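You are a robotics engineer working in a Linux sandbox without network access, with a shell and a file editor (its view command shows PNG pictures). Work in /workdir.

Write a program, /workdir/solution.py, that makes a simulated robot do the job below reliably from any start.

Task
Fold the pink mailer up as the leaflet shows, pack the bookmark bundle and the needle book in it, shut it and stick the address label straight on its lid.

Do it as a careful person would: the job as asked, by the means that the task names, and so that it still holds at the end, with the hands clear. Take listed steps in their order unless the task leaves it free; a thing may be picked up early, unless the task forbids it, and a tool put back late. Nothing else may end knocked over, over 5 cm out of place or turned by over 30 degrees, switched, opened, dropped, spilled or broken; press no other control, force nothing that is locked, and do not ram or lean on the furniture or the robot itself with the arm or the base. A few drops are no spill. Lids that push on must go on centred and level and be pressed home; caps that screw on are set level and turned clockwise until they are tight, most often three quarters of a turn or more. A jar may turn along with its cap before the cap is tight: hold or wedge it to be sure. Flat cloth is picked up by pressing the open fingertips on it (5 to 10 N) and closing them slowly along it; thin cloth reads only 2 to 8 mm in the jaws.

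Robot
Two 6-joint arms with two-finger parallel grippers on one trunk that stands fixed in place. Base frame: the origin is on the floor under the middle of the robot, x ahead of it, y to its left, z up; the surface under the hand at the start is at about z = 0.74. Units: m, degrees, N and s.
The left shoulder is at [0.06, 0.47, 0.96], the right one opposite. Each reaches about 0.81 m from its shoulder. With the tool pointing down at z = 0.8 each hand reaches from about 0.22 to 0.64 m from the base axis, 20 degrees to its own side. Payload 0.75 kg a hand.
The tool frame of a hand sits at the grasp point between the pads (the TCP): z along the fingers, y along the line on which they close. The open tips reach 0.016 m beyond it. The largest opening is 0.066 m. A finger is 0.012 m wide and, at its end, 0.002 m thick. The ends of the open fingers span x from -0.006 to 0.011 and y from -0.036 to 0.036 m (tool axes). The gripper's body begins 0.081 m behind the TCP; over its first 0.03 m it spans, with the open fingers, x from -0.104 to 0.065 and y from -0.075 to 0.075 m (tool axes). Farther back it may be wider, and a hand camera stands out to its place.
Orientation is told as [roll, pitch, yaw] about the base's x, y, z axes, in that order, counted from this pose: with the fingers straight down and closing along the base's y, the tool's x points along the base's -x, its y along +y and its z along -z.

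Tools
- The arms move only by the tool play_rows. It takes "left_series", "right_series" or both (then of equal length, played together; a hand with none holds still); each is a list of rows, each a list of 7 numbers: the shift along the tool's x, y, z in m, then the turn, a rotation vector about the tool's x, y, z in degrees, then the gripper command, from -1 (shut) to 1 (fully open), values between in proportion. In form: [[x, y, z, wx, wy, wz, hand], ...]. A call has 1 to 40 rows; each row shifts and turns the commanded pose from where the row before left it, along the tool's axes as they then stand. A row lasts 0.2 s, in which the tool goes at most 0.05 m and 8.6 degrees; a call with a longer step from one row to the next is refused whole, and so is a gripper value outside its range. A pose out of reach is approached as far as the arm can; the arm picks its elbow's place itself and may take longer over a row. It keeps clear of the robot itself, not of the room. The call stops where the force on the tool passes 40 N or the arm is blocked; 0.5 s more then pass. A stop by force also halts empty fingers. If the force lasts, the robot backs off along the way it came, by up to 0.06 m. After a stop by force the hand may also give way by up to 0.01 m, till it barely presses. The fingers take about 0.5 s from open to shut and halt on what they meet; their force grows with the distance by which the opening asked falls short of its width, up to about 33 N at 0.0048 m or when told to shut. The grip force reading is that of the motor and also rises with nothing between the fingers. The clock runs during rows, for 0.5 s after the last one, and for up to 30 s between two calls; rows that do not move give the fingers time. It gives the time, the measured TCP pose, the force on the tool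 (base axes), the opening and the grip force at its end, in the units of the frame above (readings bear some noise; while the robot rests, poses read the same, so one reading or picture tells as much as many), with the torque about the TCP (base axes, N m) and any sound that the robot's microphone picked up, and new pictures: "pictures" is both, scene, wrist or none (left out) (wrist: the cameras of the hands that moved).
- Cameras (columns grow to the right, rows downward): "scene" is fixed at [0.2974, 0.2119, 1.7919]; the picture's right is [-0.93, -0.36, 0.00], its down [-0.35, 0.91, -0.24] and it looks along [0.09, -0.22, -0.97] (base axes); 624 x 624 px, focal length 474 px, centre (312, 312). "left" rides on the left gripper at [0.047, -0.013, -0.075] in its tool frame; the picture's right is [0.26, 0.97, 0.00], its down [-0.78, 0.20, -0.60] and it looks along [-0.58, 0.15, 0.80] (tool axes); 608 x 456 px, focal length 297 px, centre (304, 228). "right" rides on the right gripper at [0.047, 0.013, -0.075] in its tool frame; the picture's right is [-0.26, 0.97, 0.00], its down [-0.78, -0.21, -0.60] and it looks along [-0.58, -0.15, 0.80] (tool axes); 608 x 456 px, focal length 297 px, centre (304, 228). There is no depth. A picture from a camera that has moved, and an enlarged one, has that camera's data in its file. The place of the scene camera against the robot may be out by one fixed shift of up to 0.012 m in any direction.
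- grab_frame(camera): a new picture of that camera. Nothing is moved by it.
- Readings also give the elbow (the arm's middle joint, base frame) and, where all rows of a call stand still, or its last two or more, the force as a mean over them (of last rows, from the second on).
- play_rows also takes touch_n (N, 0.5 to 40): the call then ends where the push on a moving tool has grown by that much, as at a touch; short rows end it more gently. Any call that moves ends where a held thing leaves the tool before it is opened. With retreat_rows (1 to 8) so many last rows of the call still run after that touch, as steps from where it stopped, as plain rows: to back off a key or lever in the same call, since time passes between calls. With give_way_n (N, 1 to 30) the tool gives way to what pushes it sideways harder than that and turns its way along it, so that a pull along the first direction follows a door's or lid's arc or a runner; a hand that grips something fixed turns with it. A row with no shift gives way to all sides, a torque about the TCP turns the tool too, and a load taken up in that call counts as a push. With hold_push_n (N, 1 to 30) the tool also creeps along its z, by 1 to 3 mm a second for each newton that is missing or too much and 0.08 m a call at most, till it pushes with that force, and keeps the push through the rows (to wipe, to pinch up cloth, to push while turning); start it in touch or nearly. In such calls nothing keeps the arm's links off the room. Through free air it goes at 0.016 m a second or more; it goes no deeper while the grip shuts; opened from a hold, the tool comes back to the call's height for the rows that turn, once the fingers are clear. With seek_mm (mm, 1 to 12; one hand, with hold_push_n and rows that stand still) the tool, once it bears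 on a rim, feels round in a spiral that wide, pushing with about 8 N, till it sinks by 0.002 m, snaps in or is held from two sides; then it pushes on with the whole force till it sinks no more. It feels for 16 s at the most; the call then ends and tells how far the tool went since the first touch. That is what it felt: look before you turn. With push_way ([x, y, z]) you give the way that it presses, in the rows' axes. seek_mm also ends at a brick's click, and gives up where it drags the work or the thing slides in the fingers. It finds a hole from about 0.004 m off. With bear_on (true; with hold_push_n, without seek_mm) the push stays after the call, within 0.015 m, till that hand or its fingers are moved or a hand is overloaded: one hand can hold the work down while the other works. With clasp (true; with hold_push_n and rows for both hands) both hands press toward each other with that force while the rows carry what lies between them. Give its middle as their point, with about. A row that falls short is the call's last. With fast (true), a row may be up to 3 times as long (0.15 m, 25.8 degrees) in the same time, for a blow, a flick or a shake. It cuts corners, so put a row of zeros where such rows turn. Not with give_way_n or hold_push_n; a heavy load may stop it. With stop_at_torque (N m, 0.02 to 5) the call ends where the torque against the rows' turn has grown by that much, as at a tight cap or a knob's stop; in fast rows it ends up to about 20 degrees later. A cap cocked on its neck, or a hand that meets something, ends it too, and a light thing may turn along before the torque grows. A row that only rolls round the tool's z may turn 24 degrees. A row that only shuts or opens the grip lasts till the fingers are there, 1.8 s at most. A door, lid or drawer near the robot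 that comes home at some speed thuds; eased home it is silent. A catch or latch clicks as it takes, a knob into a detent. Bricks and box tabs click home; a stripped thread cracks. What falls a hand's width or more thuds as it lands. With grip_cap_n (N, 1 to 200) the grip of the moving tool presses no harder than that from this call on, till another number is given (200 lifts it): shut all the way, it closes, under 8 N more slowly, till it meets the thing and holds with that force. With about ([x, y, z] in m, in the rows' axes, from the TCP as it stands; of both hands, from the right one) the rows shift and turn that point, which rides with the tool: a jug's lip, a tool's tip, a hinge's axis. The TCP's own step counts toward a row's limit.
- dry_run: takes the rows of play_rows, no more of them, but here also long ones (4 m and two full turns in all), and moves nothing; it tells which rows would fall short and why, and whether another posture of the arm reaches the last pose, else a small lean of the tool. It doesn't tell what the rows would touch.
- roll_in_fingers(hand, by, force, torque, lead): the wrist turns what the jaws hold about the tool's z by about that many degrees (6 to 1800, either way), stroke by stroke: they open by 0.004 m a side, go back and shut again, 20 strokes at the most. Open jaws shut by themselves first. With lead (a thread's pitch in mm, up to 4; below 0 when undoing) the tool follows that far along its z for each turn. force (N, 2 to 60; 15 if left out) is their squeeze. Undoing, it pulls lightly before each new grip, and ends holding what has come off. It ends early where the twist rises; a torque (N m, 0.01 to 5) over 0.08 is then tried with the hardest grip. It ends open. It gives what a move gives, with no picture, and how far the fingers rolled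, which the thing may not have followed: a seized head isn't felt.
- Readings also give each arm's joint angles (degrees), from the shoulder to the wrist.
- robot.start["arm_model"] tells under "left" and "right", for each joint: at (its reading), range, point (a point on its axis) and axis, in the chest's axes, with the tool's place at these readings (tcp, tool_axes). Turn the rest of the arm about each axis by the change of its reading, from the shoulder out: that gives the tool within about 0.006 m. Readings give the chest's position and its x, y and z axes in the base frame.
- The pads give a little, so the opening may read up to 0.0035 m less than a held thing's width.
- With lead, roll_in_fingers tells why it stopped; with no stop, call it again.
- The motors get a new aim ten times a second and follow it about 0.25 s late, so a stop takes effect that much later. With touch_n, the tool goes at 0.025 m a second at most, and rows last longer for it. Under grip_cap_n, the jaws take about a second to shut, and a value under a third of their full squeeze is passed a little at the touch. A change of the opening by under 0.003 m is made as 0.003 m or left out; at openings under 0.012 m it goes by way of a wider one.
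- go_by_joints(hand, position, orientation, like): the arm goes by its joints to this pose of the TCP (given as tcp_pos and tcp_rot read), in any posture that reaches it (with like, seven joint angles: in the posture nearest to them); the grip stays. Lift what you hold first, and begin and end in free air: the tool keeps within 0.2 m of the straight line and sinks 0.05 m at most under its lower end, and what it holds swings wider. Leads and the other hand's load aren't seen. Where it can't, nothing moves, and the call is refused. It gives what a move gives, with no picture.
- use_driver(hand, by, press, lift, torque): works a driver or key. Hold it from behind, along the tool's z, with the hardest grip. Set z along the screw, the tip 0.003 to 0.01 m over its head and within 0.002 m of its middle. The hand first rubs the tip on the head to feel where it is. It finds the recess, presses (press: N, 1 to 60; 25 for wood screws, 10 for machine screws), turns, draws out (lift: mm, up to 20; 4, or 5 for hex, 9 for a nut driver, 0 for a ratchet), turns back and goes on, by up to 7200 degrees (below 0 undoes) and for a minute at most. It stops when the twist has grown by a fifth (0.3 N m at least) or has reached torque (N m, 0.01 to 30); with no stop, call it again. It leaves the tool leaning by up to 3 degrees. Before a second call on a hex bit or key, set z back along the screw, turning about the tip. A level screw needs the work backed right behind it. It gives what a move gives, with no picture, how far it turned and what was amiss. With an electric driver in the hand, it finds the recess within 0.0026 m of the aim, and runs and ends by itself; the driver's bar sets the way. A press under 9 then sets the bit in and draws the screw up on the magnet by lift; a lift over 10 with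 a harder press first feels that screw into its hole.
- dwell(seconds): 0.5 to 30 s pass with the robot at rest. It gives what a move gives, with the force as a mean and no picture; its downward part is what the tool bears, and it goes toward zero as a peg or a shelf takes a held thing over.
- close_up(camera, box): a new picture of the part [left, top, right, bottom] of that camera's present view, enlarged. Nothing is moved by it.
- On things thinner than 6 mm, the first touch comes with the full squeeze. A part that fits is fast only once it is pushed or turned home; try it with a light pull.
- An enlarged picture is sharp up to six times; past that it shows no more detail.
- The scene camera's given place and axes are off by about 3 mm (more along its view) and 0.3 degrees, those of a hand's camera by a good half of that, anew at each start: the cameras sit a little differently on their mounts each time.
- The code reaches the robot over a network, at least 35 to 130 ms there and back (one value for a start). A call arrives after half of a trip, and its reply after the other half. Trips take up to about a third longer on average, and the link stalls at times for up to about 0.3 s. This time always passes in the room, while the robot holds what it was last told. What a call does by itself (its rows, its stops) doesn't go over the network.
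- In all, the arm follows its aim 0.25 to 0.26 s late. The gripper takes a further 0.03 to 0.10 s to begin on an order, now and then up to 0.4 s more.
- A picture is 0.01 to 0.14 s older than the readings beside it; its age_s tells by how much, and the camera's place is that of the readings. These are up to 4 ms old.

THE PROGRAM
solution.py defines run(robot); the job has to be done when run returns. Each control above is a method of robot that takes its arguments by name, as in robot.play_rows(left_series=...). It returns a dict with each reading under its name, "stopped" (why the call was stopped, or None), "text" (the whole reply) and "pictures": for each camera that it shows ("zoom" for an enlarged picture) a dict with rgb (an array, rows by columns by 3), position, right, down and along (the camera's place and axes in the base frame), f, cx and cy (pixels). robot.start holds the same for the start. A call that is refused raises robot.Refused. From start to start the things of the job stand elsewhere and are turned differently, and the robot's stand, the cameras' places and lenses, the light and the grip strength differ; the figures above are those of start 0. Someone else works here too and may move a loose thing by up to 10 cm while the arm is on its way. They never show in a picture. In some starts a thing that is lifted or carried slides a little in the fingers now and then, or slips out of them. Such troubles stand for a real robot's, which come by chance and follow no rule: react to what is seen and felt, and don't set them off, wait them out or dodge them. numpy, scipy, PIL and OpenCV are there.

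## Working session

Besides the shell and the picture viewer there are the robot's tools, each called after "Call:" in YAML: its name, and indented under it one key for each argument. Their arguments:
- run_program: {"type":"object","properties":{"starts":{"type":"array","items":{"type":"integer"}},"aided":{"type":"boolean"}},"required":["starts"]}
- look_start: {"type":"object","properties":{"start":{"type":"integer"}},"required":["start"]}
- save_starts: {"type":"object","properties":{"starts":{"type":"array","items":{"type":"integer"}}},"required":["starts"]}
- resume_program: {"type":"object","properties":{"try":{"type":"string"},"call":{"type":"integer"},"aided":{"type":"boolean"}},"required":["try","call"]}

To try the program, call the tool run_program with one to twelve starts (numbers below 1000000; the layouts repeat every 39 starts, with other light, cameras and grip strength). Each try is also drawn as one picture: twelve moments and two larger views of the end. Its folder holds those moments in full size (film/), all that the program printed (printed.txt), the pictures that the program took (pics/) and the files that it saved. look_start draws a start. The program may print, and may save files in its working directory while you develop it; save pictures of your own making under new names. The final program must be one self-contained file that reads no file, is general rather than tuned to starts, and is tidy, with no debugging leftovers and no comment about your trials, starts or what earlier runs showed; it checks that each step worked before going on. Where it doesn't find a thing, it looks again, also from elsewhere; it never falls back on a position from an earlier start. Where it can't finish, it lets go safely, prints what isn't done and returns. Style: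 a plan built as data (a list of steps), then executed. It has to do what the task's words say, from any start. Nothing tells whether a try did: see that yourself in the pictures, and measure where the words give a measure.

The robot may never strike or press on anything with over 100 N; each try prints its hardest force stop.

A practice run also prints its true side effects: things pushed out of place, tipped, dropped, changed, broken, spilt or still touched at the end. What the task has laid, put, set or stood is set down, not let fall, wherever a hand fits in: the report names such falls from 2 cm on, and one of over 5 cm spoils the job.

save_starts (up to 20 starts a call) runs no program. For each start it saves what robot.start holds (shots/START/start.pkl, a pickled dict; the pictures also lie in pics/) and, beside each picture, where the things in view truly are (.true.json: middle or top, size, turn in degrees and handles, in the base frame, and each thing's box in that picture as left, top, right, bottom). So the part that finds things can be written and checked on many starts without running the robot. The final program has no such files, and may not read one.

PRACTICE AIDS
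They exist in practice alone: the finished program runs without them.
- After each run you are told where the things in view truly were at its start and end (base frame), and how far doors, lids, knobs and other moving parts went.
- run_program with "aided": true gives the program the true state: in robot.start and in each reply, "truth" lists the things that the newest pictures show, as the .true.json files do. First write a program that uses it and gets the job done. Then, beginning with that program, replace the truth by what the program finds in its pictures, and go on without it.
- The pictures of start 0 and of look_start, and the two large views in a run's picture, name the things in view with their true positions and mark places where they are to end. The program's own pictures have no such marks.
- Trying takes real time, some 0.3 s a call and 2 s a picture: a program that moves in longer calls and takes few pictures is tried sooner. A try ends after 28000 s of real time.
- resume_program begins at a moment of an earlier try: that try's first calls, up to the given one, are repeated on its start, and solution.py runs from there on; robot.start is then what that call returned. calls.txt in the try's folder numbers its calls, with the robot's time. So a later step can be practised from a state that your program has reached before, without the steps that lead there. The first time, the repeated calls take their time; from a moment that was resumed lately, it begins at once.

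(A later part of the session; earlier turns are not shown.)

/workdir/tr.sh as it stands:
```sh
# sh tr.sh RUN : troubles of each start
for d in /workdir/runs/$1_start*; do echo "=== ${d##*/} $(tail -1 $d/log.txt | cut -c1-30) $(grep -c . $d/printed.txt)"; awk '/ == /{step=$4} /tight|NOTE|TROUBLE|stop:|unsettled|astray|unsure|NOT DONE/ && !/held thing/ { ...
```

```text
truly, at the end (base frame, m): pink mailer middle [0.359, 0.026, 0.741], turned -82.0 degrees; address label middle [0.362, 0.004, 0.8], turned -82.0 degrees; label feeder middle [0.48, -0.413, 0.777], turned -81.0 degrees; pink mailer left wall top middle [0.347, 0.113, 0.8], turned to 92.4 degrees (shut 90.0, open 0.0); white order tray middle [0.532, 0.264, 0.746], turned 161.0 degrees; pink mailer left outer wall middle [0.347, 0.116, 0.771], turned to 89.5 degrees (shut 90.0, open 0.0); pink mailer left front ear middle [0.318, 0.109, 0.77], turned to 89.4 degrees (shut 90.0, open 0.0); pink mailer left inner wall middle [0.348, 0.109, 0.772], turned to 86.9 degrees (shut 90.0, open 0.0); pink mailer left lid wing middle [0.35, 0.102, 0.777], turned to 96.2 degrees (shut 90.0, open 0.0); pink mailer right wall top middle [0.371, -0.061, 0.8], turned to 93.0 degrees (shut 90.0, open 0.0); pink mailer right front ear middle [0.342, -0.065, 0.77], turned to 89.4 degrees (shut 90.0, open 0.0); pink mailer right outer wall middle [0.372, -0.064, 0.771], turned to 89.5 degrees (shut 90.0, open 0.0); pink mailer right inner wall middle [0.371, -0.057, 0.771], turned to 86.3 degrees (shut 90.0, open 0.0); pink mailer right lid wing middle [0.371, -0.051, 0.777], turned to 95.3 degrees (shut 90.0, open 0.0); pink mailer lid middle [0.36, 0.026, 0.798], turned to 91.5 degrees (shut 90.0, open 0.0); yellow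 t-shirt middle [0.6, -0.63, 0.78], its own corners (two of the hem, then the upper outer ends) [[0.587, -0.66, 0.751], [0.596, -0.602, 0.747], [0.571, -0.544, 0.746], [0.654, -0.68, 0.746]], the middle of its top edge [0.604, -0.587, 0.791], 17% lying open
truly, parts that move: pink mailer left front ear turns from 90 (shut) to 0 (open) degrees: -0 at the start, -30.2 to 164.8 on the way, 89.4 at the end; pink mailer right front ear turns from 90 (shut) to 0 (open) degrees: -0 at the start, -28.2 to 162.6 on the way, 89.4 at the end; pink mailer left outer wall turns from 90 (shut) to 0 (open) degrees: -0 at the start, -5.6 to 90.6 on the way, 89.5 at the end; pink mailer front wall turns from 90 (shut) to 0 (open) degrees: 0 at the start, 0 to 147 on the way, 89.3 at the end; pink mailer right outer wall turns from 90 (shut) to 0 (open) degrees: -0 at the start, -2.2 to 90.6 on the way, 89.5 at the end; pink mailer left wall top turns from 90 (shut) to 0 (open) degrees: -0 at the start, -0.5 to 94.9 on the way, 92.4 at the end; pink mailer left inner wall turns from 90 (shut) to 0 (open) degrees: -0 at the start, -0 to 118.9 on the way, 86.9 at the end; pink mailer right wall top turns from 90 (shut) to 0 (open) degrees: -0 at the start, -0.4 to 98.4 on the way, 93 at the end
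calls 887 sim 1261 real 1200

start 17: the program ran to its end; ended at 1278 s after 889 calls; force stops 0; side effects: none; picture: runs/089_start17/film.png
truly, at the start (base frame, m): pink mailer middle [0.367, 0.027, 0.741], turned -118.0 degrees; bookmark bundle middle [0.383, 0.322, 0.753], turned 177.0 degrees; pink mailer inside top [0.371, 0.025, 0.743], turned -118.0 degrees; needle book middle [0.392, 0.427, 0.753], turned 171.0 degrees; address label middle [0.378, -0.294, 0.815], turned -82.0 degrees; pink mailer right outer wall middle [0.311, -0.08, 0.741], turned to -0.0 degrees (shut 90.0, open 0.0); pink mailer right back ear middle [0.386, -0.107, 0.741], turned to 0.0 degrees (shut 90.0, open 0.0); pink mailer right wall top middle [0.296, -0.109, 0.741], turned to -0.0 degrees (shut 90.0, open 0.0); pink mailer right inner wall middle [0.281, -0.137, 0.741], turned to 0.0 degrees (shut 90.0, open 0.0); pink mailer right front ear middle [0.246, -0.033, 0.741], turned to -0.0 degrees (shut 90.0, open 0.0); pink mailer back wall middle [0.439, -0.011, 0.741], turned to -0.0 degrees (shut 90.0, open 0.0); pink mailer right lid wing middle [0.462, -0.137, 0.741], turned to 0.0 degrees (shut 90.0, open 0.0); pink mailer front wall middle [0.296, 0.065, 0.741], turned to 0.0 degrees (shut 90.0, open 0.0); pink mailer left front ear middle [0.348, 0.161, 0.741], turned to -0.0 degrees (shut 90.0, open 0.0); white order tray middle [0.388, 0.377, 0.746], turned 175.0 degrees; pink mailer left inner wall middle [0.453, 0.191, 0.741], turned to -0.0 degrees (shut 90.0, open 0.0)
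truly, at the end (base frame, m): pink mailer middle [0.386, 0.056, 0.741], turned -80.0 degrees; address label middle [0.388, 0.04, 0.8], turned -79.0 degrees; white order tray middle [0.388, 0.377, 0.746], turned 175.0 degrees; label feeder middle [0.424, -0.29, 0.777], turned -82.0 degrees; pink mailer left wall top middle [0.371, 0.143, 0.8], turned to 92.1 degrees (shut 90.0, open 0.0); pink mailer left outer wall middle [0.37, 0.146, 0.771], turned to 89.5 degrees (shut 90.0, open 0.0); pink mailer left front ear middle [0.342, 0.138, 0.77], turned to 89.5 degrees (shut 90.0, open 0.0); pink mailer left inner wall middle [0.371, 0.139, 0.772], turned to 87.2 degrees (shut 90.0, open 0.0); pink mailer left lid wing middle [0.373, 0.133, 0.777], turned to 94.9 degrees (shut 90.0, open 0.0); yellow t-shirt middle [0.6, -0.529, 0.78], its own corners (two of the hem, then the upper outer ends) [[0.587, -0.56, 0.751], [0.597, -0.502, 0.747], [0.571, -0.444, 0.746], [0.654, -0.58, 0.746]], the middle of its top edge [0.604, -0.487, 0.791], 17% lying open; pink mailer lid middle [0.386, 0.057, 0.798], turned to 91.5 degrees (shut 90.0, open 0.0); pink mailer front wall middle [0.335, 0.048, 0.771], turned to 89.3 degrees (shut 90.0, open 0.0); pink mailer tuck flap middle [0.337, 0.048, 0.77], turned to 88.1 degrees (shut 90.0, open 0.0); pink mailer back wall middle [0.436, 0.065, 0.771], turned to 91.2 degrees (shut 90.0, open 0.0); pink mailer right front ear middle [0.372, -0.035, 0.77], turned to 89.4 degrees (shut 90.0, open 0.0); pink mailer right wall top middle [0.401, -0.03, 0.8], turned to 93.3 degrees (shut 90.0, open 0.0)
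truly, parts that move: pink mailer right outer wall turns from 90 (shut) to 0 (open) degrees: -0 at the start, -4.4 to 90.5 on the way, 89.5 at the end; pink mailer right back ear turns from 90 (shut) to 0 (open) degrees: 0 at the start, -56 to 158.7 on the way, 89.5 at the end; pink mailer right wall top turns from 90 (shut) to 0 (open) degrees: -0 at the start, -0 to 98.1 on the way, 93.3 at the end; pink mailer right inner wall turns from 90 (shut) to 0 (open) degrees: 0 at the start, 0 to 118.1 on the way, 86 at the end; pink mailer right front ear turns from 90 (shut) to 0 (open) degrees: -0 at the start, -40.6 to 159.5 on the way, 89.4 at the end; pink mailer back wall turns from 90 (shut) to 0 (open) degrees: -0 at the start, -0.1 to 154.1 on the way, 91.2 at the end; pink mailer right lid wing turns from 90 (shut) to 0 (open) degrees: 0 at the start, 0 to 162.3 on the way, 95.3 at the end; pink mailer front wall turns from 90 (shut) to 0 (open) degrees: 0 at the start, 0 to 149.9 on the way, 89.3 at the end
Trouble: the bookmark bundle has moved.
calls 889 sim 1278 real 1218

start 7: the program ran to its end; ended at 1299 s after 874 calls; force stops 0; side effects: none; picture: runs/089_start7/film.png
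truly, at the start (base frame, m): pink mailer middle [0.341, -0.089, 0.741], turned -82.0 degrees; bookmark bundle middle [0.414, 0.317, 0.753], turned 103.0 degrees; pink mailer inside top [0.345, -0.088, 0.743], turned -82.0 degrees; needle book middle [0.517, 0.337, 0.753], turned 97.0 degrees; address label middle [0.412, -0.387, 0.815], turned -97.0 degrees; pink mailer right outer wall middle [0.359, -0.208, 0.741], turned to -0.0 degrees (shut 90.0, open 0.0); pink mailer right back ear middle [0.436, -0.186, 0.741], turned to 0.0 degrees (shut 90.0, open 0.0); pink mailer right wall top middle [0.364, -0.241, 0.741], turned to -0.0 degrees (shut 90.0, open 0.0); pink mailer right inner wall middle [0.368, -0.272, 0.741], turned to -0.0 degrees (shut 90.0, open 0.0); pink mailer right front ear middle [0.279, -0.209, 0.741], turned to -0.0 degrees (shut 90.0, open 0.0); pink mailer back wall middle [0.422, -0.077, 0.741], turned to -0.0 degrees (shut 90.0, open 0.0); pink mailer right lid wing middle [0.515, -0.166, 0.741], turned to 0.0 degrees (shut 90.0, open 0.0); pink mailer front wall middle [0.261, -0.101, 0.741], turned to 0.0 degrees (shut 90.0, open 0.0); pink mailer lid middle [0.5, -0.066, 0.741], turned to -0.0 degrees (shut 90.0, open 0.0); label feeder middle [0.46, -0.392, 0.777], turned -97.0 degrees; pink mailer left back ear middle [0.404, 0.031, 0.741], turned to 0.0 degrees (shut 90.0, open 0.0)
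truly, at the end (base frame, m): pink mailer middle [0.354, 0.017, 0.741], turned -76.0 degrees; address label middle [0.359, -0.005, 0.8], turned -75.0 degrees; label feeder middle [0.46, -0.393, 0.777], turned -97.0 degrees; white order tray middle [0.468, 0.327, 0.746], turned 101.0 degrees; pink mailer left wall top middle [0.333, 0.102, 0.8], turned to 93.5 degrees (shut 90.0, open 0.0); pink mailer left outer wall middle [0.333, 0.105, 0.771], turned to 89.5 degrees (shut 90.0, open 0.0); pink mailer left inner wall middle [0.334, 0.098, 0.771], turned to 85.8 degrees (shut 90.0, open 0.0); pink mailer left front ear middle [0.305, 0.095, 0.77], turned to 89.4 degrees (shut 90.0, open 0.0); pink mailer left lid wing middle [0.337, 0.093, 0.777], turned to 93.7 degrees (shut 90.0, open 0.0); pink mailer right wall top middle [0.374, -0.069, 0.8], turned to 93.5 degrees (shut 90.0, open 0.0); pink mailer right front ear middle [0.346, -0.075, 0.77], turned to 89.4 degrees (shut 90.0, open 0.0); pink mailer right outer wall middle [0.375, -0.072, 0.771], turned to 89.5 degrees (shut 90.0, open 0.0); pink mailer right inner wall middle [0.373, -0.065, 0.771], turned to 85.8 degrees (shut 90.0, open 0.0); pink mailer right lid wing middle [0.373, -0.058, 0.777], turned to 95.7 degrees (shut 90.0, open 0.0); yellow t-shirt middle [0.601, -0.629, 0.78], its own corners (two of the hem, then the upper outer ends) [[0.587, -0.66, 0.751], [0.597, -0.602, 0.747], [0.571, -0.544, 0.746], [0.654, -0.68, 0.746]], the middle of its top edge [0.604, -0.587, 0.791], 17% lying open; pink mailer lid middle [0.354, 0.017, 0.798], turned to 91.5 degrees (shut 90.0, open 0.0)
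truly, parts that move: pink mailer right outer wall turns from 90 (shut) to 0 (open) degrees: -0 at the start, -6.9 to 90.6 on the way, 89.5 at the end; pink mailer right back ear turns from 90 (shut) to 0 (open) degrees: 0 at the start, -56.7 to 162.2 on the way, 89.5 at the end; pink mailer right wall top turns from 90 (shut) to 0 (open) degrees: -0 at the start, -0.4 to 98.5 on the way, 93.5 at the end; pink mailer right inner wall turns from 90 (shut) to 0 (open) degrees: -0 at the start, -0 to 111.1 on the way, 85.8 at the end; pink mailer right front ear turns from 90 (shut) to 0 (open) degrees: -0 at the start, -27.9 to 157.8 on the way, 89.4 at the end; pink mailer back wall turns from 90 (shut) to 0 (open) degrees: -0 at the start, -0.1 to 154.3 on the way, 91.2 at the end; pink mailer right lid wing turns from 90 (shut) to 0 (open) degrees: 0 at the start, 0 to 163 on the way, 95.7 at the end; pink mailer front wall turns from 90 (shut) to 0 (open) degrees: 0 at the start, 0 to 146.8 on the way, 89.3 at the end
calls 874 sim 1299 real 1189

start 11: the program ran to its end; ended at 1243 s after 892 calls; force stops 0; side effects: none; picture: runs/089_start11/film.png
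truly, at the start (base frame, m): pink mailer middle [0.3, -0.016, 0.741], turned -98.0 degrees; bookmark bundle middle [0.323, 0.403, 0.753], turned 0.0 degrees; pink mailer inside top [0.304, -0.016, 0.743], turned -98.0 degrees; needle book middle [0.319, 0.298, 0.753], turned -6.0 degrees; address label middle [0.37, -0.407, 0.815], turned -89.0 degrees; pink mailer right back ear middle [0.363, -0.136, 0.741], turned to 0.0 degrees (shut 90.0, open 0.0); pink mailer right outer wall middle [0.283, -0.135, 0.741], turned to -0.0 degrees (shut 90.0, open 0.0); pink mailer right wall top middle [0.279, -0.168, 0.741], turned to -0.0 degrees (shut 90.0, open 0.0); pink mailer back wall middle [0.38, -0.027, 0.741], turned to -0.0 degrees (shut 90.0, open 0.0); pink mailer right lid wing middle [0.445, -0.138, 0.741], turned to 0.0 degrees (shut 90.0, open 0.0); pink mailer right inner wall middle [0.274, -0.199, 0.741], turned to -0.0 degrees (shut 90.0, open 0.0); pink mailer right front ear middle [0.206, -0.114, 0.741], turned to -0.0 degrees (shut 90.0, open 0.0); pink mailer lid middle [0.459, -0.038, 0.741], turned to -0.0 degrees (shut 90.0, open 0.0); pink mailer front wall middle [0.22, -0.005, 0.741], turned to 0.0 degrees (shut 90.0, open 0.0); pink mailer tuck flap middle [0.534, -0.049, 0.741], turned to -0.0 degrees (shut 90.0, open 0.0); pink mailer left back ear middle [0.394, 0.082, 0.741], turned to 0.0 degrees (shut 90.0, open 0.0)
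truly, at the end (base frame, m): pink mailer middle [0.377, 0.031, 0.741], turned -78.0 degrees; address label middle [0.383, 0.01, 0.8], turned -77.0 degrees; label feeder middle [0.419, -0.407, 0.777], turned -89.0 degrees; white order tray middle [0.321, 0.348, 0.746], turned -2.0 degrees; pink mailer left wall top middle [0.358, 0.117, 0.8], turned to 93.1 degrees (shut 90.0, open 0.0); pink mailer left outer wall middle [0.358, 0.12, 0.771], turned to 89.5 degrees (shut 90.0, open 0.0); pink mailer left front ear middle [0.33, 0.11, 0.77], turned to 89.4 degrees (shut 90.0, open 0.0); pink mailer left inner wall middle [0.359, 0.113, 0.771], turned to 86.2 degrees (shut 90.0, open 0.0); pink mailer left lid wing middle [0.362, 0.107, 0.777], turned to 94.7 degrees (shut 90.0, open 0.0); yellow t-shirt middle [0.55, -0.63, 0.78], its own corners (two of the hem, then the upper outer ends) [[0.537, -0.66, 0.751], [0.546, -0.602, 0.747], [0.521, -0.544, 0.746], [0.604, -0.68, 0.746]], the middle of its top edge [0.554, -0.587, 0.791], 17% lying open; pink mailer right wall top middle [0.396, -0.055, 0.8], turned to 93.4 degrees (shut 90.0, open 0.0); pink mailer right outer wall middle [0.397, -0.058, 0.771], turned to 89.5 degrees (shut 90.0, open 0.0); pink mailer right inner wall middle [0.395, -0.051, 0.771], turned to 85.9 degrees (shut 90.0, open 0.0); pink mailer right lid wing middle [0.395, -0.045, 0.777], turned to 93.7 degrees (shut 90.0, open 0.0); pink mailer lid middle [0.377, 0.031, 0.798], turned to 91.5 degrees (shut 90.0, open 0.0); pink mailer back wall middle [0.427, 0.042, 0.771], turned to 91.2 degrees (shut 90.0, open 0.0)
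truly, parts that move: pink mailer right back ear turns from 90 (shut) to 0 (open) degrees: 0 at the start, -53.1 to 163.8 on the way, 89.5 at the end; pink mailer right outer wall turns from 90 (shut) to 0 (open) degrees: -0 at the start, -6.4 to 90.6 on the way, 89.5 at the end; pink mailer right wall top turns from 90 (shut) to 0 (open) degrees: -0 at the start, -0.2 to 98.5 on the way, 93.4 at the end; pink mailer back wall turns from 90 (shut) to 0 (open) degrees: -0 at the start, -0 to 153.2 on the way, 91.2 at the end; pink mailer right lid wing turns from 90 (shut) to 0 (open) degrees: 0 at the start, 0 to 161.7 on the way, 93.7 at the end; pink mailer right inner wall turns from 90 (shut) to 0 (open) degrees: -0 at the start, -0 to 119.3 on the way, 85.9 at the end; pink mailer right front ear turns from 90 (shut) to 0 (open) degrees: -0 at the start, -28.1 to 156 on the way, 89.4 at the end; pink mailer lid turns from 90 (shut) to 0 (open) degrees: -0 at the start, -58.1 to 91.5 on the way, 91.5 at the end
calls 892 sim 1243 real 1171

start 25: the program ran to its end; ended at 1216 s after 868 calls; force stops 0; side effects: none; picture: runs/089_start25/film.png
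truly, at the start (base frame, m): pink mailer middle [0.267, 0.012, 0.741], turned -87.0 degrees; bookmark bundle middle [0.43, 0.295, 0.753], turned -137.0 degrees; pink mailer inside top [0.271, 0.012, 0.743], turned -87.0 degrees; needle book middle [0.361, 0.375, 0.753], turned -143.0 degrees; address label middle [0.307, -0.376, 0.815], turned -118.0 degrees; white order tray middle [0.394, 0.337, 0.746], turned -139.0 degrees; pink mailer left inner wall middle [0.257, 0.197, 0.741], turned to -0.0 degrees (shut 90.0, open 0.0); pink mailer left lid wing middle [0.422, 0.121, 0.741], turned to 0.0 degrees (shut 90.0, open 0.0); pink mailer left back ear middle [0.341, 0.126, 0.741], turned to 0.0 degrees (shut 90.0, open 0.0); pink mailer left wall top middle [0.259, 0.165, 0.741], turned to -0.0 degrees (shut 90.0, open 0.0); pink mailer left outer wall middle [0.261, 0.132, 0.741], turned to -0.0 degrees (shut 90.0, open 0.0); pink mailer right outer wall middle [0.273, -0.109, 0.741], turned to -0.0 degrees (shut 90.0, open 0.0); pink mailer right back ear middle [0.352, -0.094, 0.741], turned to 0.0 degrees (shut 90.0, open 0.0); pink mailer back wall middle [0.348, 0.016, 0.741], turned to -0.0 degrees (shut 90.0, open 0.0); pink mailer right wall top middle [0.275, -0.141, 0.741], turned to -0.0 degrees (shut 90.0, open 0.0); pink mailer right front ear middle [0.193, -0.102, 0.741], turned to -0.0 degrees (shut 90.0, open 0.0)
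truly, at the end (base frame, m): pink mailer middle [0.334, 0.024, 0.741], turned -79.0 degrees; address label middle [0.337, 0.005, 0.8], turned -78.0 degrees; label feeder middle [0.351, -0.399, 0.777], turned -118.0 degrees; white order tray middle [0.394, 0.337, 0.746], turned -139.0 degrees; pink mailer left wall top middle [0.318, 0.11, 0.8], turned to 90.8 degrees (shut 90.0, open 0.0); pink mailer left outer wall middle [0.318, 0.113, 0.771], turned to 89.5 degrees (shut 90.0, open 0.0); yellow t-shirt middle [0.5, -0.63, 0.78], its own corners (two of the hem, then the upper outer ends) [[0.487, -0.66, 0.751], [0.496, -0.602, 0.747], [0.471, -0.544, 0.746], [0.554, -0.68, 0.746]], the middle of its top edge [0.504, -0.587, 0.791], 17% lying open; pink mailer left inner wall middle [0.319, 0.106, 0.772], turned to 88.5 degrees (shut 90.0, open 0.0); pink mailer left front ear middle [0.289, 0.105, 0.77], turned to 89.4 degrees (shut 90.0, open 0.0); pink mailer left lid wing middle [0.321, 0.1, 0.777], turned to 95.4 degrees (shut 90.0, open 0.0); pink mailer right wall top middle [0.351, -0.062, 0.8], turned to 93.4 degrees (shut 90.0, open 0.0); pink mailer right front ear middle [0.322, -0.068, 0.77], turned to 89.4 degrees (shut 90.0, open 0.0); pink mailer right outer wall middle [0.351, -0.066, 0.771], turned to 89.5 degrees (shut 90.0, open 0.0); pink mailer right inner wall middle [0.35, -0.059, 0.771], turned to 85.9 degrees (shut 90.0, open 0.0); pink mailer right lid wing middle [0.35, -0.052, 0.777], turned to 95.9 degrees (shut 90.0, open 0.0); pink mailer lid middle [0.335, 0.024, 0.798], turned to 91.5 degrees (shut 90.0, open 0.0)
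truly, parts that move: pink mailer left inner wall turns from 90 (shut) to 0 (open) degrees: -0 at the start, -0 to 118.1 on the way, 88.5 at the end; pink mailer left lid wing turns from 90 (shut) to 0 (open) degrees: 0 at the start, -1.6 to 162.6 on the way, 95.4 at the end; pink mailer left back ear turns from 90 (shut) to 0 (open) degrees: 0 at the start, -62 to 161.2 on the way, 89.5 at the end; pink mailer left wall top turns from 90 (shut) to 0 (open) degrees: -0 at the start, -0.6 to 95.9 on the way, 90.8 at the end; pink mailer left outer wall turns from 90 (shut) to 0 (open) degrees: -0 at the start, -6 to 90.6 on the way, 89.5 at the end; pink mailer right outer wall turns from 90 (shut) to 0 (open) degrees: -0 at the start, -4.8 to 90.5 on the way, 89.5 at the end; pink mailer right back ear turns from 90 (shut) to 0 (open) degrees: 0 at the start, -62 to 158.6 on the way, 89.5 at the end; pink mailer back wall turns from 90 (shut) to 0 (open) degrees: -0 at the start, -0.1 to 155.9 on the way, 91.2 at the end
calls 868 sim 1216 real 1186

start 27: the program ran to its end; ended at 1185 s after 831 calls; force stops 0; side effects: none; picture: runs/089_start27/film.png
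truly, at the start (base frame, m): pink mailer middle [0.321, 0.007, 0.741], turned -106.0 degrees; bookmark bundle middle [0.408, 0.482, 0.753], turned -5.0 degrees; pink mailer inside top [0.324, 0.006, 0.743], turned -106.0 degrees; needle book middle [0.395, 0.378, 0.753], turned -11.0 degrees; address label middle [0.382, -0.319, 0.815], turned -66.0 degrees; pink mailer back wall middle [0.399, -0.015, 0.741], turned to -0.0 degrees (shut 90.0, open 0.0); pink mailer right back ear middle [0.368, -0.12, 0.741], turned to 0.0 degrees (shut 90.0, open 0.0); pink mailer right outer wall middle [0.288, -0.109, 0.741], turned to -0.0 degrees (shut 90.0, open 0.0); pink mailer left inner wall middle [0.371, 0.186, 0.741], turned to -0.0 degrees (shut 90.0, open 0.0); pink mailer right wall top middle [0.279, -0.14, 0.741], turned to -0.0 degrees (shut 90.0, open 0.0); pink mailer left wall top middle [0.362, 0.155, 0.741], turned to -0.0 degrees (shut 90.0, open 0.0); pink mailer lid middle [0.475, -0.036, 0.741], turned to -0.0 degrees (shut 90.0, open 0.0); pink mailer front wall middle [0.243, 0.029, 0.741], turned to 0.0 degrees (shut 90.0, open 0.0); pink mailer right lid wing middle [0.448, -0.133, 0.741], turned to 0.0 degrees (shut 90.0, open 0.0); pink mailer right front ear middle [0.214, -0.077, 0.741], turned to -0.0 degrees (shut 90.0, open 0.0); pink mailer right inner wall middle [0.271, -0.171, 0.741], turned to -0.0 degrees (shut 90.0, open 0.0)
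truly, at the end (base frame, m): pink mailer middle [0.365, 0.025, 0.741], turned -79.0 degrees; address label middle [0.37, 0.005, 0.8], turned -80.0 degrees; white order tray middle [0.402, 0.428, 0.746], turned -7.0 degrees; label feeder middle [0.427, -0.3, 0.777], turned -66.0 degrees; pink mailer left wall top middle [0.347, 0.111, 0.8], turned to 93.3 degrees (shut 90.0, open 0.0); pink mailer left outer wall middle [0.347, 0.114, 0.771], turned to 89.5 degrees (shut 90.0, open 0.0); pink mailer left front ear middle [0.319, 0.105, 0.77], turned to 89.4 degrees (shut 90.0, open 0.0); pink mailer left inner wall middle [0.348, 0.107, 0.771], turned to 86.0 degrees (shut 90.0, open 0.0); pink mailer left lid wing middle [0.351, 0.101, 0.777], turned to 95.9 degrees (shut 90.0, open 0.0); yellow t-shirt middle [0.55, -0.58, 0.78], its own corners (two of the hem, then the upper outer ends) [[0.537, -0.61, 0.751], [0.546, -0.552, 0.747], [0.521, -0.494, 0.746], [0.604, -0.63, 0.746]], the middle of its top edge [0.554, -0.537, 0.791], 17% lying open; pink mailer right wall top middle [0.382, -0.061, 0.8], turned to 92.6 degrees (shut 90.0, open 0.0); pink mailer right front ear middle [0.353, -0.067, 0.77], turned to 89.4 degrees (shut 90.0, open 0.0); pink mailer right outer wall middle [0.382, -0.064, 0.771], turned to 89.5 degrees (shut 90.0, open 0.0); pink mailer right inner wall middle [0.381, -0.057, 0.772], turned to 86.7 degrees (shut 90.0, open 0.0); pink mailer right lid wing middle [0.381, -0.05, 0.777], turned to 96.4 degrees (shut 90.0, open 0.0); pink mailer lid middle [0.365, 0.025, 0.798], turned to 91.5 degrees (shut 90.0, open 0.0)
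truly, parts that move: pink mailer back wall turns from 90 (shut) to 0 (open) degrees: -0 at the start, -0 to 154.7 on the way, 91.2 at the end; pink mailer right back ear turns from 90 (shut) to 0 (open) degrees: 0 at the start, -58.1 to 164.4 on the way, 89.5 at the end; pink mailer right outer wall turns from 90 (shut) to 0 (open) degrees: -0 at the start, -6.5 to 90.6 on the way, 89.5 at the end; pink mailer left inner wall turns from 90 (shut) to 0 (open) degrees: -0 at the start, -0 to 111.7 on the way, 86 at the end; pink mailer right wall top turns from 90 (shut) to 0 (open) degrees: -0 at the start, -0.3 to 98.5 on the way, 92.6 at the end; pink mailer left wall top turns from 90 (shut) to 0 (open) degrees: -0 at the start, -0.7 to 98.1 on the way, 93.3 at the end; pink mailer lid turns from 90 (shut) to 0 (open) degrees: -0 at the start, -58.8 to 91.5 on the way, 91.5 at the end; pink mailer front wall turns from 90 (shut) to 0 (open) degrees: 0 at the start, 0 to 148 on the way, 89.3 at the end
calls 831 sim 1185 real 1153

start 29: the program ran to its end; ended at 1339 s after 952 calls; force stops 1, the hardest at 40 N; side effects: none; picture: runs/089_start29/film.png
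truly, at the start (base frame, m): pink mailer middle [0.287, 0.121, 0.741], turned -108.0 degrees; bookmark bundle middle [0.453, 0.372, 0.753], turned 127.0 degrees; pink mailer inside top [0.29, 0.12, 0.743], turned -108.0 degrees; needle book middle [0.539, 0.432, 0.753], turned 121.0 degrees; address label middle [0.331, -0.293, 0.815], turned -100.0 degrees; pink mailer right back ear middle [0.328, -0.008, 0.741], turned to 0.0 degrees (shut 90.0, open 0.0); pink mailer right wall top middle [0.239, -0.024, 0.741], turned to -0.0 degrees (shut 90.0, open 0.0); pink mailer right outer wall middle [0.249, 0.007, 0.741], turned to -0.0 degrees (shut 90.0, open 0.0); pink mailer right inner wall middle [0.229, -0.055, 0.741], turned to 0.0 degrees (shut 90.0, open 0.0); pink mailer left inner wall middle [0.344, 0.298, 0.741], turned to -0.0 degrees (shut 90.0, open 0.0); pink mailer left wall top middle [0.334, 0.267, 0.741], turned to -0.0 degrees (shut 90.0, open 0.0); pink mailer right lid wing middle [0.408, -0.024, 0.741], turned to 0.0 degrees (shut 90.0, open 0.0); pink mailer left outer wall middle [0.324, 0.236, 0.741], turned to -0.0 degrees (shut 90.0, open 0.0); pink mailer left front ear middle [0.245, 0.251, 0.741], turned to -0.0 degrees (shut 90.0, open 0.0); pink mailer right front ear middle [0.177, 0.042, 0.741], turned to -0.0 degrees (shut 90.0, open 0.0); pink mailer back wall middle [0.364, 0.096, 0.741], turned to -0.0 degrees (shut 90.0, open 0.0)
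truly, at the end (base frame, m): pink mailer middle [0.362, 0.035, 0.741], turned -79.0 degrees; address label middle [0.368, 0.016, 0.8], turned -78.0 degrees; label feeder middle [0.378, -0.301, 0.777], turned -100.0 degrees; white order tray middle [0.498, 0.404, 0.746], turned 125.0 degrees; pink mailer left wall top middle [0.345, 0.121, 0.8], turned to 93.1 degrees (shut 90.0, open 0.0); yellow t-shirt middle [0.55, -0.53, 0.78], its own corners (two of the hem, then the upper outer ends) [[0.537, -0.56, 0.751], [0.546, -0.502, 0.747], [0.521, -0.444, 0.746], [0.604, -0.58, 0.746]], the middle of its top edge [0.554, -0.487, 0.791], 17% lying open; pink mailer left outer wall middle [0.344, 0.124, 0.771], turned to 89.5 degrees (shut 90.0, open 0.0); pink mailer left inner wall middle [0.345, 0.117, 0.771], turned to 86.1 degrees (shut 90.0, open 0.0); pink mailer left front ear middle [0.316, 0.115, 0.77], turned to 89.4 degrees (shut 90.0, open 0.0); pink mailer left lid wing middle [0.348, 0.111, 0.777], turned to 94.6 degrees (shut 90.0, open 0.0); pink mailer right wall top middle [0.38, -0.051, 0.8], turned to 93.5 degrees (shut 90.0, open 0.0); pink mailer right front ear middle [0.351, -0.057, 0.77], turned to 89.4 degrees (shut 90.0, open 0.0); pink mailer right outer wall middle [0.38, -0.054, 0.771], turned to 89.5 degrees (shut 90.0, open 0.0); pink mailer right inner wall middle [0.379, -0.047, 0.771], turned to 85.8 degrees (shut 90.0, open 0.0); pink mailer right lid wing middle [0.379, -0.041, 0.777], turned to 94.9 degrees (shut 90.0, open 0.0); pink mailer lid middle [0.362, 0.035, 0.798], turned to 91.5 degrees (shut 90.0, open 0.0)
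truly, parts that move: pink mailer right back ear turns from 90 (shut) to 0 (open) degrees: 0 at the start, -61.8 to 165.7 on the way, 89.4 at the end; pink mailer right wall top turns from 90 (shut) to 0 (open) degrees: -0 at the start, -0.2 to 98.3 on the way, 93.5 at the end; pink mailer right outer wall turns from 90 (shut) to 0 (open) degrees: -0 at the start, -8.1 to 90.5 on the way, 89.5 at the end; pink mailer right inner wall turns from 90 (shut) to 0 (open) degrees: 0 at the start, 0 to 110.9 on the way, 85.8 at the end; pink mailer left inner wall turns from 90 (shut) to 0 (open) degrees: -0 at the start, -0 to 112.6 on the way, 86.1 at the end; pink mailer left wall top turns from 90 (shut) to 0 (open) degrees: -0 at the start, -0.7 to 98.7 on the way, 93.1 at the end; pink mailer right lid wing turns from 90 (shut) to 0 (open) degrees: 0 at the start, -0.6 to 161.3 on the way, 94.9 at the end; pink mailer left outer wall turns from 90 (shut) to 0 (open) degrees: -0 at the start, -3.3 to 90.6 on the way, 89.5 at the end
Trouble: the left side has sprung back.
Trouble: a hand was stopped.
calls 952 sim 1339 real 1246

start 30: the program ran to its end; ended at 1288 s after 882 calls; force stops 0; side effects: none; picture: runs/089_start30/film.png
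truly, at the start (base frame, m): pink mailer middle [0.319, 0.105, 0.741], turned -94.0 degrees; bookmark bundle middle [0.498, 0.435, 0.753], turned -82.0 degrees; pink mailer inside top [0.323, 0.105, 0.743], turned -94.0 degrees; needle book middle [0.394, 0.424, 0.753], turned -88.0 degrees; address label middle [0.345, -0.236, 0.815], turned -110.0 degrees; pink mailer right outer wall middle [0.31, -0.015, 0.741], turned to -0.0 degrees (shut 90.0, open 0.0); pink mailer right front ear middle [0.232, 0.001, 0.741], turned to -0.0 degrees (shut 90.0, open 0.0); pink mailer right wall top middle [0.308, -0.048, 0.741], turned to -0.0 degrees (shut 90.0, open 0.0); pink mailer right inner wall middle [0.306, -0.079, 0.741], turned to -0.0 degrees (shut 90.0, open 0.0); pink mailer right back ear middle [0.39, -0.01, 0.741], turned to 0.0 degrees (shut 90.0, open 0.0); pink mailer front wall middle [0.238, 0.111, 0.741], turned to 0.0 degrees (shut 90.0, open 0.0); pink mailer back wall middle [0.4, 0.1, 0.741], turned to -0.0 degrees (shut 90.0, open 0.0); pink mailer right lid wing middle [0.472, -0.007, 0.741], turned to 0.0 degrees (shut 90.0, open 0.0); pink mailer lid middle [0.479, 0.094, 0.741], turned to -0.0 degrees (shut 90.0, open 0.0); pink mailer left front ear middle [0.247, 0.221, 0.741], turned to -0.0 degrees (shut 90.0, open 0.0); pink mailer left outer wall middle [0.327, 0.226, 0.741], turned to -0.0 degrees (shut 90.0, open 0.0)
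truly, at the end (base frame, m): pink mailer middle [0.377, 0.032, 0.741], turned -82.0 degrees; address label middle [0.381, 0.012, 0.8], turned -82.0 degrees; label feeder middle [0.387, -0.253, 0.777], turned -108.0 degrees; white order tray middle [0.444, 0.429, 0.746], turned -84.0 degrees; yellow t-shirt middle [0.55, -0.479, 0.78], its own corners (two of the hem, then the upper outer ends) [[0.537, -0.51, 0.751], [0.547, -0.452, 0.747], [0.521, -0.394, 0.746], [0.604, -0.53, 0.746]], the middle of its top edge [0.554, -0.437, 0.791], 17% lying open; pink mailer left wall top middle [0.365, 0.119, 0.8], turned to 92.7 degrees (shut 90.0, open 0.0); pink mailer left outer wall middle [0.364, 0.122, 0.771], turned to 89.5 degrees (shut 90.0, open 0.0); pink mailer left front ear middle [0.336, 0.115, 0.77], turned to 89.4 degrees (shut 90.0, open 0.0); pink mailer left inner wall middle [0.365, 0.115, 0.772], turned to 86.6 degrees (shut 90.0, open 0.0); pink mailer left lid wing middle [0.367, 0.11, 0.777], turned to 94.3 degrees (shut 90.0, open 0.0); pink mailer right wall top middle [0.389, -0.055, 0.801], turned to 89.0 degrees (shut 90.0, open 0.0); pink mailer right front ear middle [0.36, -0.059, 0.77], turned to 89.4 degrees (shut 90.0, open 0.0); pink mailer right outer wall middle [0.39, -0.058, 0.771], turned to 89.5 degrees (shut 90.0, open 0.0); pink mailer right inner wall middle [0.389, -0.051, 0.772], turned to 90.3 degrees (shut 90.0, open 0.0); cream sewing basket middle [0.652, -0.472, 0.767], turned -90.0 degrees; pink mailer right lid wing middle [0.389, -0.045, 0.777], turned to 94.5 degrees (shut 90.0, open 0.0)
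truly, parts that move: pink mailer right outer wall turns from 90 (shut) to 0 (open) degrees: -0 at the start, -5.4 to 90.5 on the way, 89.5 at the end; pink mailer right front ear turns from 90 (shut) to 0 (open) degrees: -0 at the start, -43.2 to 160.3 on the way, 89.4 at the end; pink mailer right wall top turns from 90 (shut) to 0 (open) degrees: -0 at the start, -0.1 to 98 on the way, 89 at the end; pink mailer right inner wall turns from 90 (shut) to 0 (open) degrees: -0 at the start, -0 to 119.2 on the way, 90.3 at the end; pink mailer right back ear turns from 90 (shut) to 0 (open) degrees: 0 at the start, -55.1 to 159.6 on the way, 89.5 at the end; pink mailer front wall turns from 90 (shut) to 0 (open) degrees: 0 at the start, 0 to 150.5 on the way, 89.3 at the end; pink mailer back wall turns from 90 (shut) to 0 (open) degrees: -0 at the start, -0 to 153.8 on the way, 91.2 at the end; pink mailer right lid wing turns from 90 (shut) to 0 (open) degrees: 0 at the start, -10 to 161 on the way, 94.5 at the end
calls 882 sim 1288 real 1261

start 32: the program ran to its end; ended at 1144 s after 817 calls; force stops 1, the hardest at 40 N; side effects: none; picture: runs/089_start32/film.png
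truly, at the start (base frame, m): pink mailer middle [0.362, 0.046, 0.741], turned -95.0 degrees; bookmark bundle middle [0.423, 0.503, 0.753], turned -20.0 degrees; pink mailer inside top [0.366, 0.046, 0.743], turned -95.0 degrees; needle book middle [0.384, 0.406, 0.753], turned -26.0 degrees; address label middle [0.393, -0.313, 0.815], turned -56.0 degrees; pink mailer front wall middle [0.281, 0.053, 0.741], turned to 0.0 degrees (shut 90.0, open 0.0); pink mailer right front ear middle [0.272, -0.056, 0.741], turned to -0.0 degrees (shut 90.0, open 0.0); white order tray middle [0.402, 0.452, 0.746], turned -22.0 degrees; pink mailer right outer wall middle [0.351, -0.074, 0.741], turned to -0.0 degrees (shut 90.0, open 0.0); pink mailer right wall top middle [0.348, -0.107, 0.741], turned to -0.0 degrees (shut 90.0, open 0.0); pink mailer left inner wall middle [0.379, 0.23, 0.741], turned to -0.0 degrees (shut 90.0, open 0.0); pink mailer left front ear middle [0.293, 0.163, 0.741], turned to -0.0 degrees (shut 90.0, open 0.0); pink mailer right inner wall middle [0.345, -0.139, 0.741], turned to -0.0 degrees (shut 90.0, open 0.0); pink mailer left wall top middle [0.376, 0.199, 0.741], turned to -0.0 degrees (shut 90.0, open 0.0); pink mailer back wall middle [0.443, 0.038, 0.741], turned to -0.0 degrees (shut 90.0, open 0.0); pink mailer right back ear middle [0.431, -0.071, 0.741], turned to 0.0 degrees (shut 90.0, open 0.0)
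truly, at the end (base frame, m): pink mailer middle [0.35, 0.01, 0.741], turned -77.0 degrees; address label middle [0.355, -0.011, 0.8], turned -78.0 degrees; white order tray middle [0.403, 0.452, 0.746], turned -22.0 degrees; label feeder middle [0.429, -0.288, 0.777], turned -57.0 degrees; pink mailer left wall top middle [0.331, 0.096, 0.8], turned to 93.3 degrees (shut 90.0, open 0.0); pink mailer left outer wall middle [0.33, 0.099, 0.771], turned to 89.5 degrees (shut 90.0, open 0.0); pink mailer left inner wall middle [0.331, 0.092, 0.771], turned to 86.0 degrees (shut 90.0, open 0.0); pink mailer left front ear middle [0.302, 0.089, 0.77], turned to 89.4 degrees (shut 90.0, open 0.0); pink mailer left lid wing middle [0.334, 0.087, 0.777], turned to 94.3 degrees (shut 90.0, open 0.0); pink mailer right wall top middle [0.37, -0.075, 0.8], turned to 93.5 degrees (shut 90.0, open 0.0); pink mailer right front ear middle [0.341, -0.082, 0.77], turned to 89.4 degrees (shut 90.0, open 0.0); yellow t-shirt middle [0.6, -0.53, 0.78], its own corners (two of the hem, then the upper outer ends) [[0.587, -0.56, 0.751], [0.596, -0.502, 0.747], [0.571, -0.444, 0.746], [0.654, -0.58, 0.746]], the middle of its top edge [0.604, -0.487, 0.791], 17% lying open; pink mailer right outer wall middle [0.37, -0.078, 0.771], turned to 89.5 degrees (shut 90.0, open 0.0); pink mailer right inner wall middle [0.369, -0.071, 0.771], turned to 85.8 degrees (shut 90.0, open 0.0); pink mailer right lid wing middle [0.369, -0.066, 0.777], turned to 92.4 degrees (shut 90.0, open 0.0); pink mailer lid middle [0.35, 0.01, 0.798], turned to 91.5 degrees (shut 90.0, open 0.0)
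truly, parts that move: pink mailer front wall turns from 90 (shut) to 0 (open) degrees: 0 at the start, 0 to 147 on the way, 89.3 at the end; pink mailer right front ear turns from 90 (shut) to 0 (open) degrees: -0 at the start, -27.9 to 157.9 on the way, 89.4 at the end; pink mailer right outer wall turns from 90 (shut) to 0 (open) degrees: -0 at the start, -8.6 to 90.6 on the way, 89.5 at the end; pink mailer right wall top turns from 90 (shut) to 0 (open) degrees: -0 at the start, -0.4 to 98.4 on the way, 93.5 at the end; pink mailer left inner wall turns from 90 (shut) to 0 (open) degrees: -0 at the start, -0 to 112.7 on the way, 86 at the end; pink mailer left front ear turns from 90 (shut) to 0 (open) degrees: -0 at the start, -31.2 to 163.1 on the way, 89.4 at the end; pink mailer right inner wall turns from 90 (shut) to 0 (open) degrees: -0 at the start, -0.1 to 114.5 on the way, 85.8 at the end; pink mailer left wall top turns from 90 (shut) to 0 (open) degrees: -0 at the start, -0.8 to 95.7 on the way, 93.3 at the end
Trouble: a hand was stopped.
calls 817 sim 1144 real 1153

start 34: the program ran to its end; ended at 1297 s after 924 calls; force stops 0; side effects: order label is still touched; order box lid is still touched; picture: runs/089_start34/film.png
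truly, at the start (base frame, m): pink mailer middle [0.318, 0.169, 0.741], turned -65.0 degrees; bookmark bundle middle [0.437, 0.457, 0.753], turned -114.0 degrees; pink mailer inside top [0.321, 0.171, 0.743], turned -65.0 degrees; needle book middle [0.343, 0.504, 0.753], turned -120.0 degrees; address label middle [0.359, -0.224, 0.815], turned -106.0 degrees; pink mailer right front ear middle [0.293, 0.035, 0.741], turned to -0.0 degrees (shut 90.0, open 0.0); pink mailer right outer wall middle [0.369, 0.06, 0.741], turned to -0.0 degrees (shut 90.0, open 0.0); pink mailer right wall top middle [0.383, 0.03, 0.741], turned to -0.0 degrees (shut 90.0, open 0.0); pink mailer right inner wall middle [0.397, 0.001, 0.741], turned to -0.0 degrees (shut 90.0, open 0.0); pink mailer front wall middle [0.245, 0.134, 0.741], turned to 0.0 degrees (shut 90.0, open 0.0); pink mailer right back ear middle [0.437, 0.104, 0.741], turned to 0.0 degrees (shut 90.0, open 0.0); pink mailer back wall middle [0.391, 0.204, 0.741], turned to -0.0 degrees (shut 90.0, open 0.0); pink mailer left front ear middle [0.198, 0.234, 0.741], turned to -0.0 degrees (shut 90.0, open 0.0); label feeder middle [0.405, -0.237, 0.777], turned -106.0 degrees; white order tray middle [0.388, 0.482, 0.746], turned -116.0 degrees; pink mailer right lid wing middle [0.506, 0.147, 0.741], turned to 0.0 degrees (shut 90.0, open 0.0)
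truly, at the end (base frame, m): address label middle [0.375, 0.016, 0.802], turned -79.0 degrees; pink mailer right wall top middle [0.4, -0.045, 0.8], turned to 93.6 degrees (shut 90.0, open 0.0); pink mailer lid middle [0.379, 0.04, 0.798], turned to 91.5 degrees (shut 90.0, open 0.0); pink mailer right lid wing middle [0.399, -0.035, 0.777], turned to 95.2 degrees (shut 90.0, open 0.0); pink mailer right front ear middle [0.372, -0.052, 0.77], turned to 89.4 degrees (shut 90.0, open 0.0); pink mailer right inner wall middle [0.399, -0.042, 0.771], turned to 85.7 degrees (shut 90.0, open 0.0); pink mailer right outer wall middle [0.401, -0.048, 0.771], turned to 89.5 degrees (shut 90.0, open 0.0); pink mailer tuck flap middle [0.331, 0.028, 0.77], turned to 88.1 degrees (shut 90.0, open 0.0); pink mailer front wall middle [0.328, 0.027, 0.771], turned to 89.3 degrees (shut 90.0, open 0.0); pink mailer back wall middle [0.428, 0.052, 0.771], turned to 91.2 degrees (shut 90.0, open 0.0); pink mailer left wall top middle [0.357, 0.125, 0.8], turned to 92.9 degrees (shut 90.0, open 0.0); pink mailer left inner wall middle [0.358, 0.121, 0.771], turned to 86.4 degrees (shut 90.0, open 0.0); pink mailer left outer wall middle [0.356, 0.128, 0.771], turned to 89.5 degrees (shut 90.0, open 0.0); label feeder middle [0.402, -0.24, 0.777], turned -103.0 degrees; mailer leaflet middle [0.719, 0.187, 0.873], turned -77.0 degrees
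truly, parts that move: pink mailer right front ear turns from 90 (shut) to 0 (open) degrees: -0 at the start, -33.8 to 158 on the way, 89.4 at the end; pink mailer right outer wall turns from 90 (shut) to 0 (open) degrees: -0 at the start, -7.3 to 90.6 on the way, 89.5 at the end; pink mailer right wall top turns from 90 (shut) to 0 (open) degrees: -0 at the start, -0.3 to 98.4 on the way, 93.6 at the end; pink mailer right inner wall turns from 90 (shut) to 0 (open) degrees: -0 at the start, -0 to 115.6 on the way, 85.7 at the end; pink mailer front wall turns from 90 (shut) to 0 (open) degrees: 0 at the start, 0 to 148.2 on the way, 89.3 at the end; pink mailer right back ear turns from 90 (shut) to 0 (open) degrees: 0 at the start, -52.8 to 165.1 on the way, 89.5 at the end; pink mailer back wall turns from 90 (shut) to 0 (open) degrees: -0 at the start, -0.1 to 153.1 on the way, 91.2 at the end; pink mailer left front ear turns from 90 (shut) to 0 (open) degrees: -0 at the start, -35.1 to 162.3 on the way, 89.4 at the end
Trouble: the robot refused: it found no way there; nothing moved.
Trouble: the feeder is not to be seen.
FAILED 21 lay the label on the lid
calls 924 sim 1297 real 1289
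```

```bash
cd /workdir && sh tr.sh 089 2>&1 | head -120
```

```text
=== 089_start11 892 1243 == end 1
  step19 776 1064 unsure 644 11
=== 089_start17 889 1278 == end 2
  step5 282 421 tight spot right 2 ((120, 0, 3), 15, -45, 90)
  step5 295 436 tight place 7
  step7 353 527 tight spot right 2 ((120, 0, 3), 15, -45, 90)
  step13 585 834 unsettled right 6 0.3
  step17 724 1031 TROUBLE the bookmark bundle has moved
  step17 726 1031 NOT DONE pack the bookmark bundle
=== 089_start19 873 1248 == end 1
=== 089_start23 867 1225 == end 1
  step19 783 1075 unsure 700 8
=== 089_start25 868 1216 == end 1
  step22 830 1154 NOTE 4 right hand out of reach, approached as far as the arm can: row 2 (row 2: the arm would meet the robot's body;
=== 089_start27 831 1185 == end 1
  step19 746 1034 unsure 651 7
=== 089_start29 952 1339 == end 3
  step8 421 619 TROUBLE the left side has sprung back
  step8 426 625 NOT DONE roll the left side in and lock it
  step8 457 661 stop: stopped in row 1 (left hand): the force on the tool passed its limit at 40 N (the readings
  step8 457 661 TROUBLE a hand was stopped
  step8 462 666 NOT DONE roll the left side in and lock it
  step19 873 1197 unsure 681 3
=== 089_start3 887 1261 == end 1
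  step3 175 258 tight way right -8
  step5 291 422 tight place 4
  step7 383 548 tight place 7
=== 089_start30 882 1288 == end 1
  step3 153 224 tight way right -1
  step9 441 644 tight way right -3
=== 089_start32 817 1144 == end 2
  step3 146 206 stop: stopped in row 2 (left hand): the force on the tool passed its limit at 40 N (the readings
  step3 146 206 TROUBLE a hand was stopped
  step3 150 209 NOT DONE raise the front wall
=== 089_start34 924 1297 == end 4
  step7 397 576 NOT DONE raise the left side
  step11 519 745 tight way right 0
  step20 848 1203 TROUBLE the robot refused: it found no way there; nothing moved
  step20 848 1203 NOT DONE peel the label off its feeder
  step20 865 1226 TROUBLE the feeder is not to be seen
  step21 884 1253 NOT DONE lay the label on the lid
=== 089_start7 874 1299 == end 1
```

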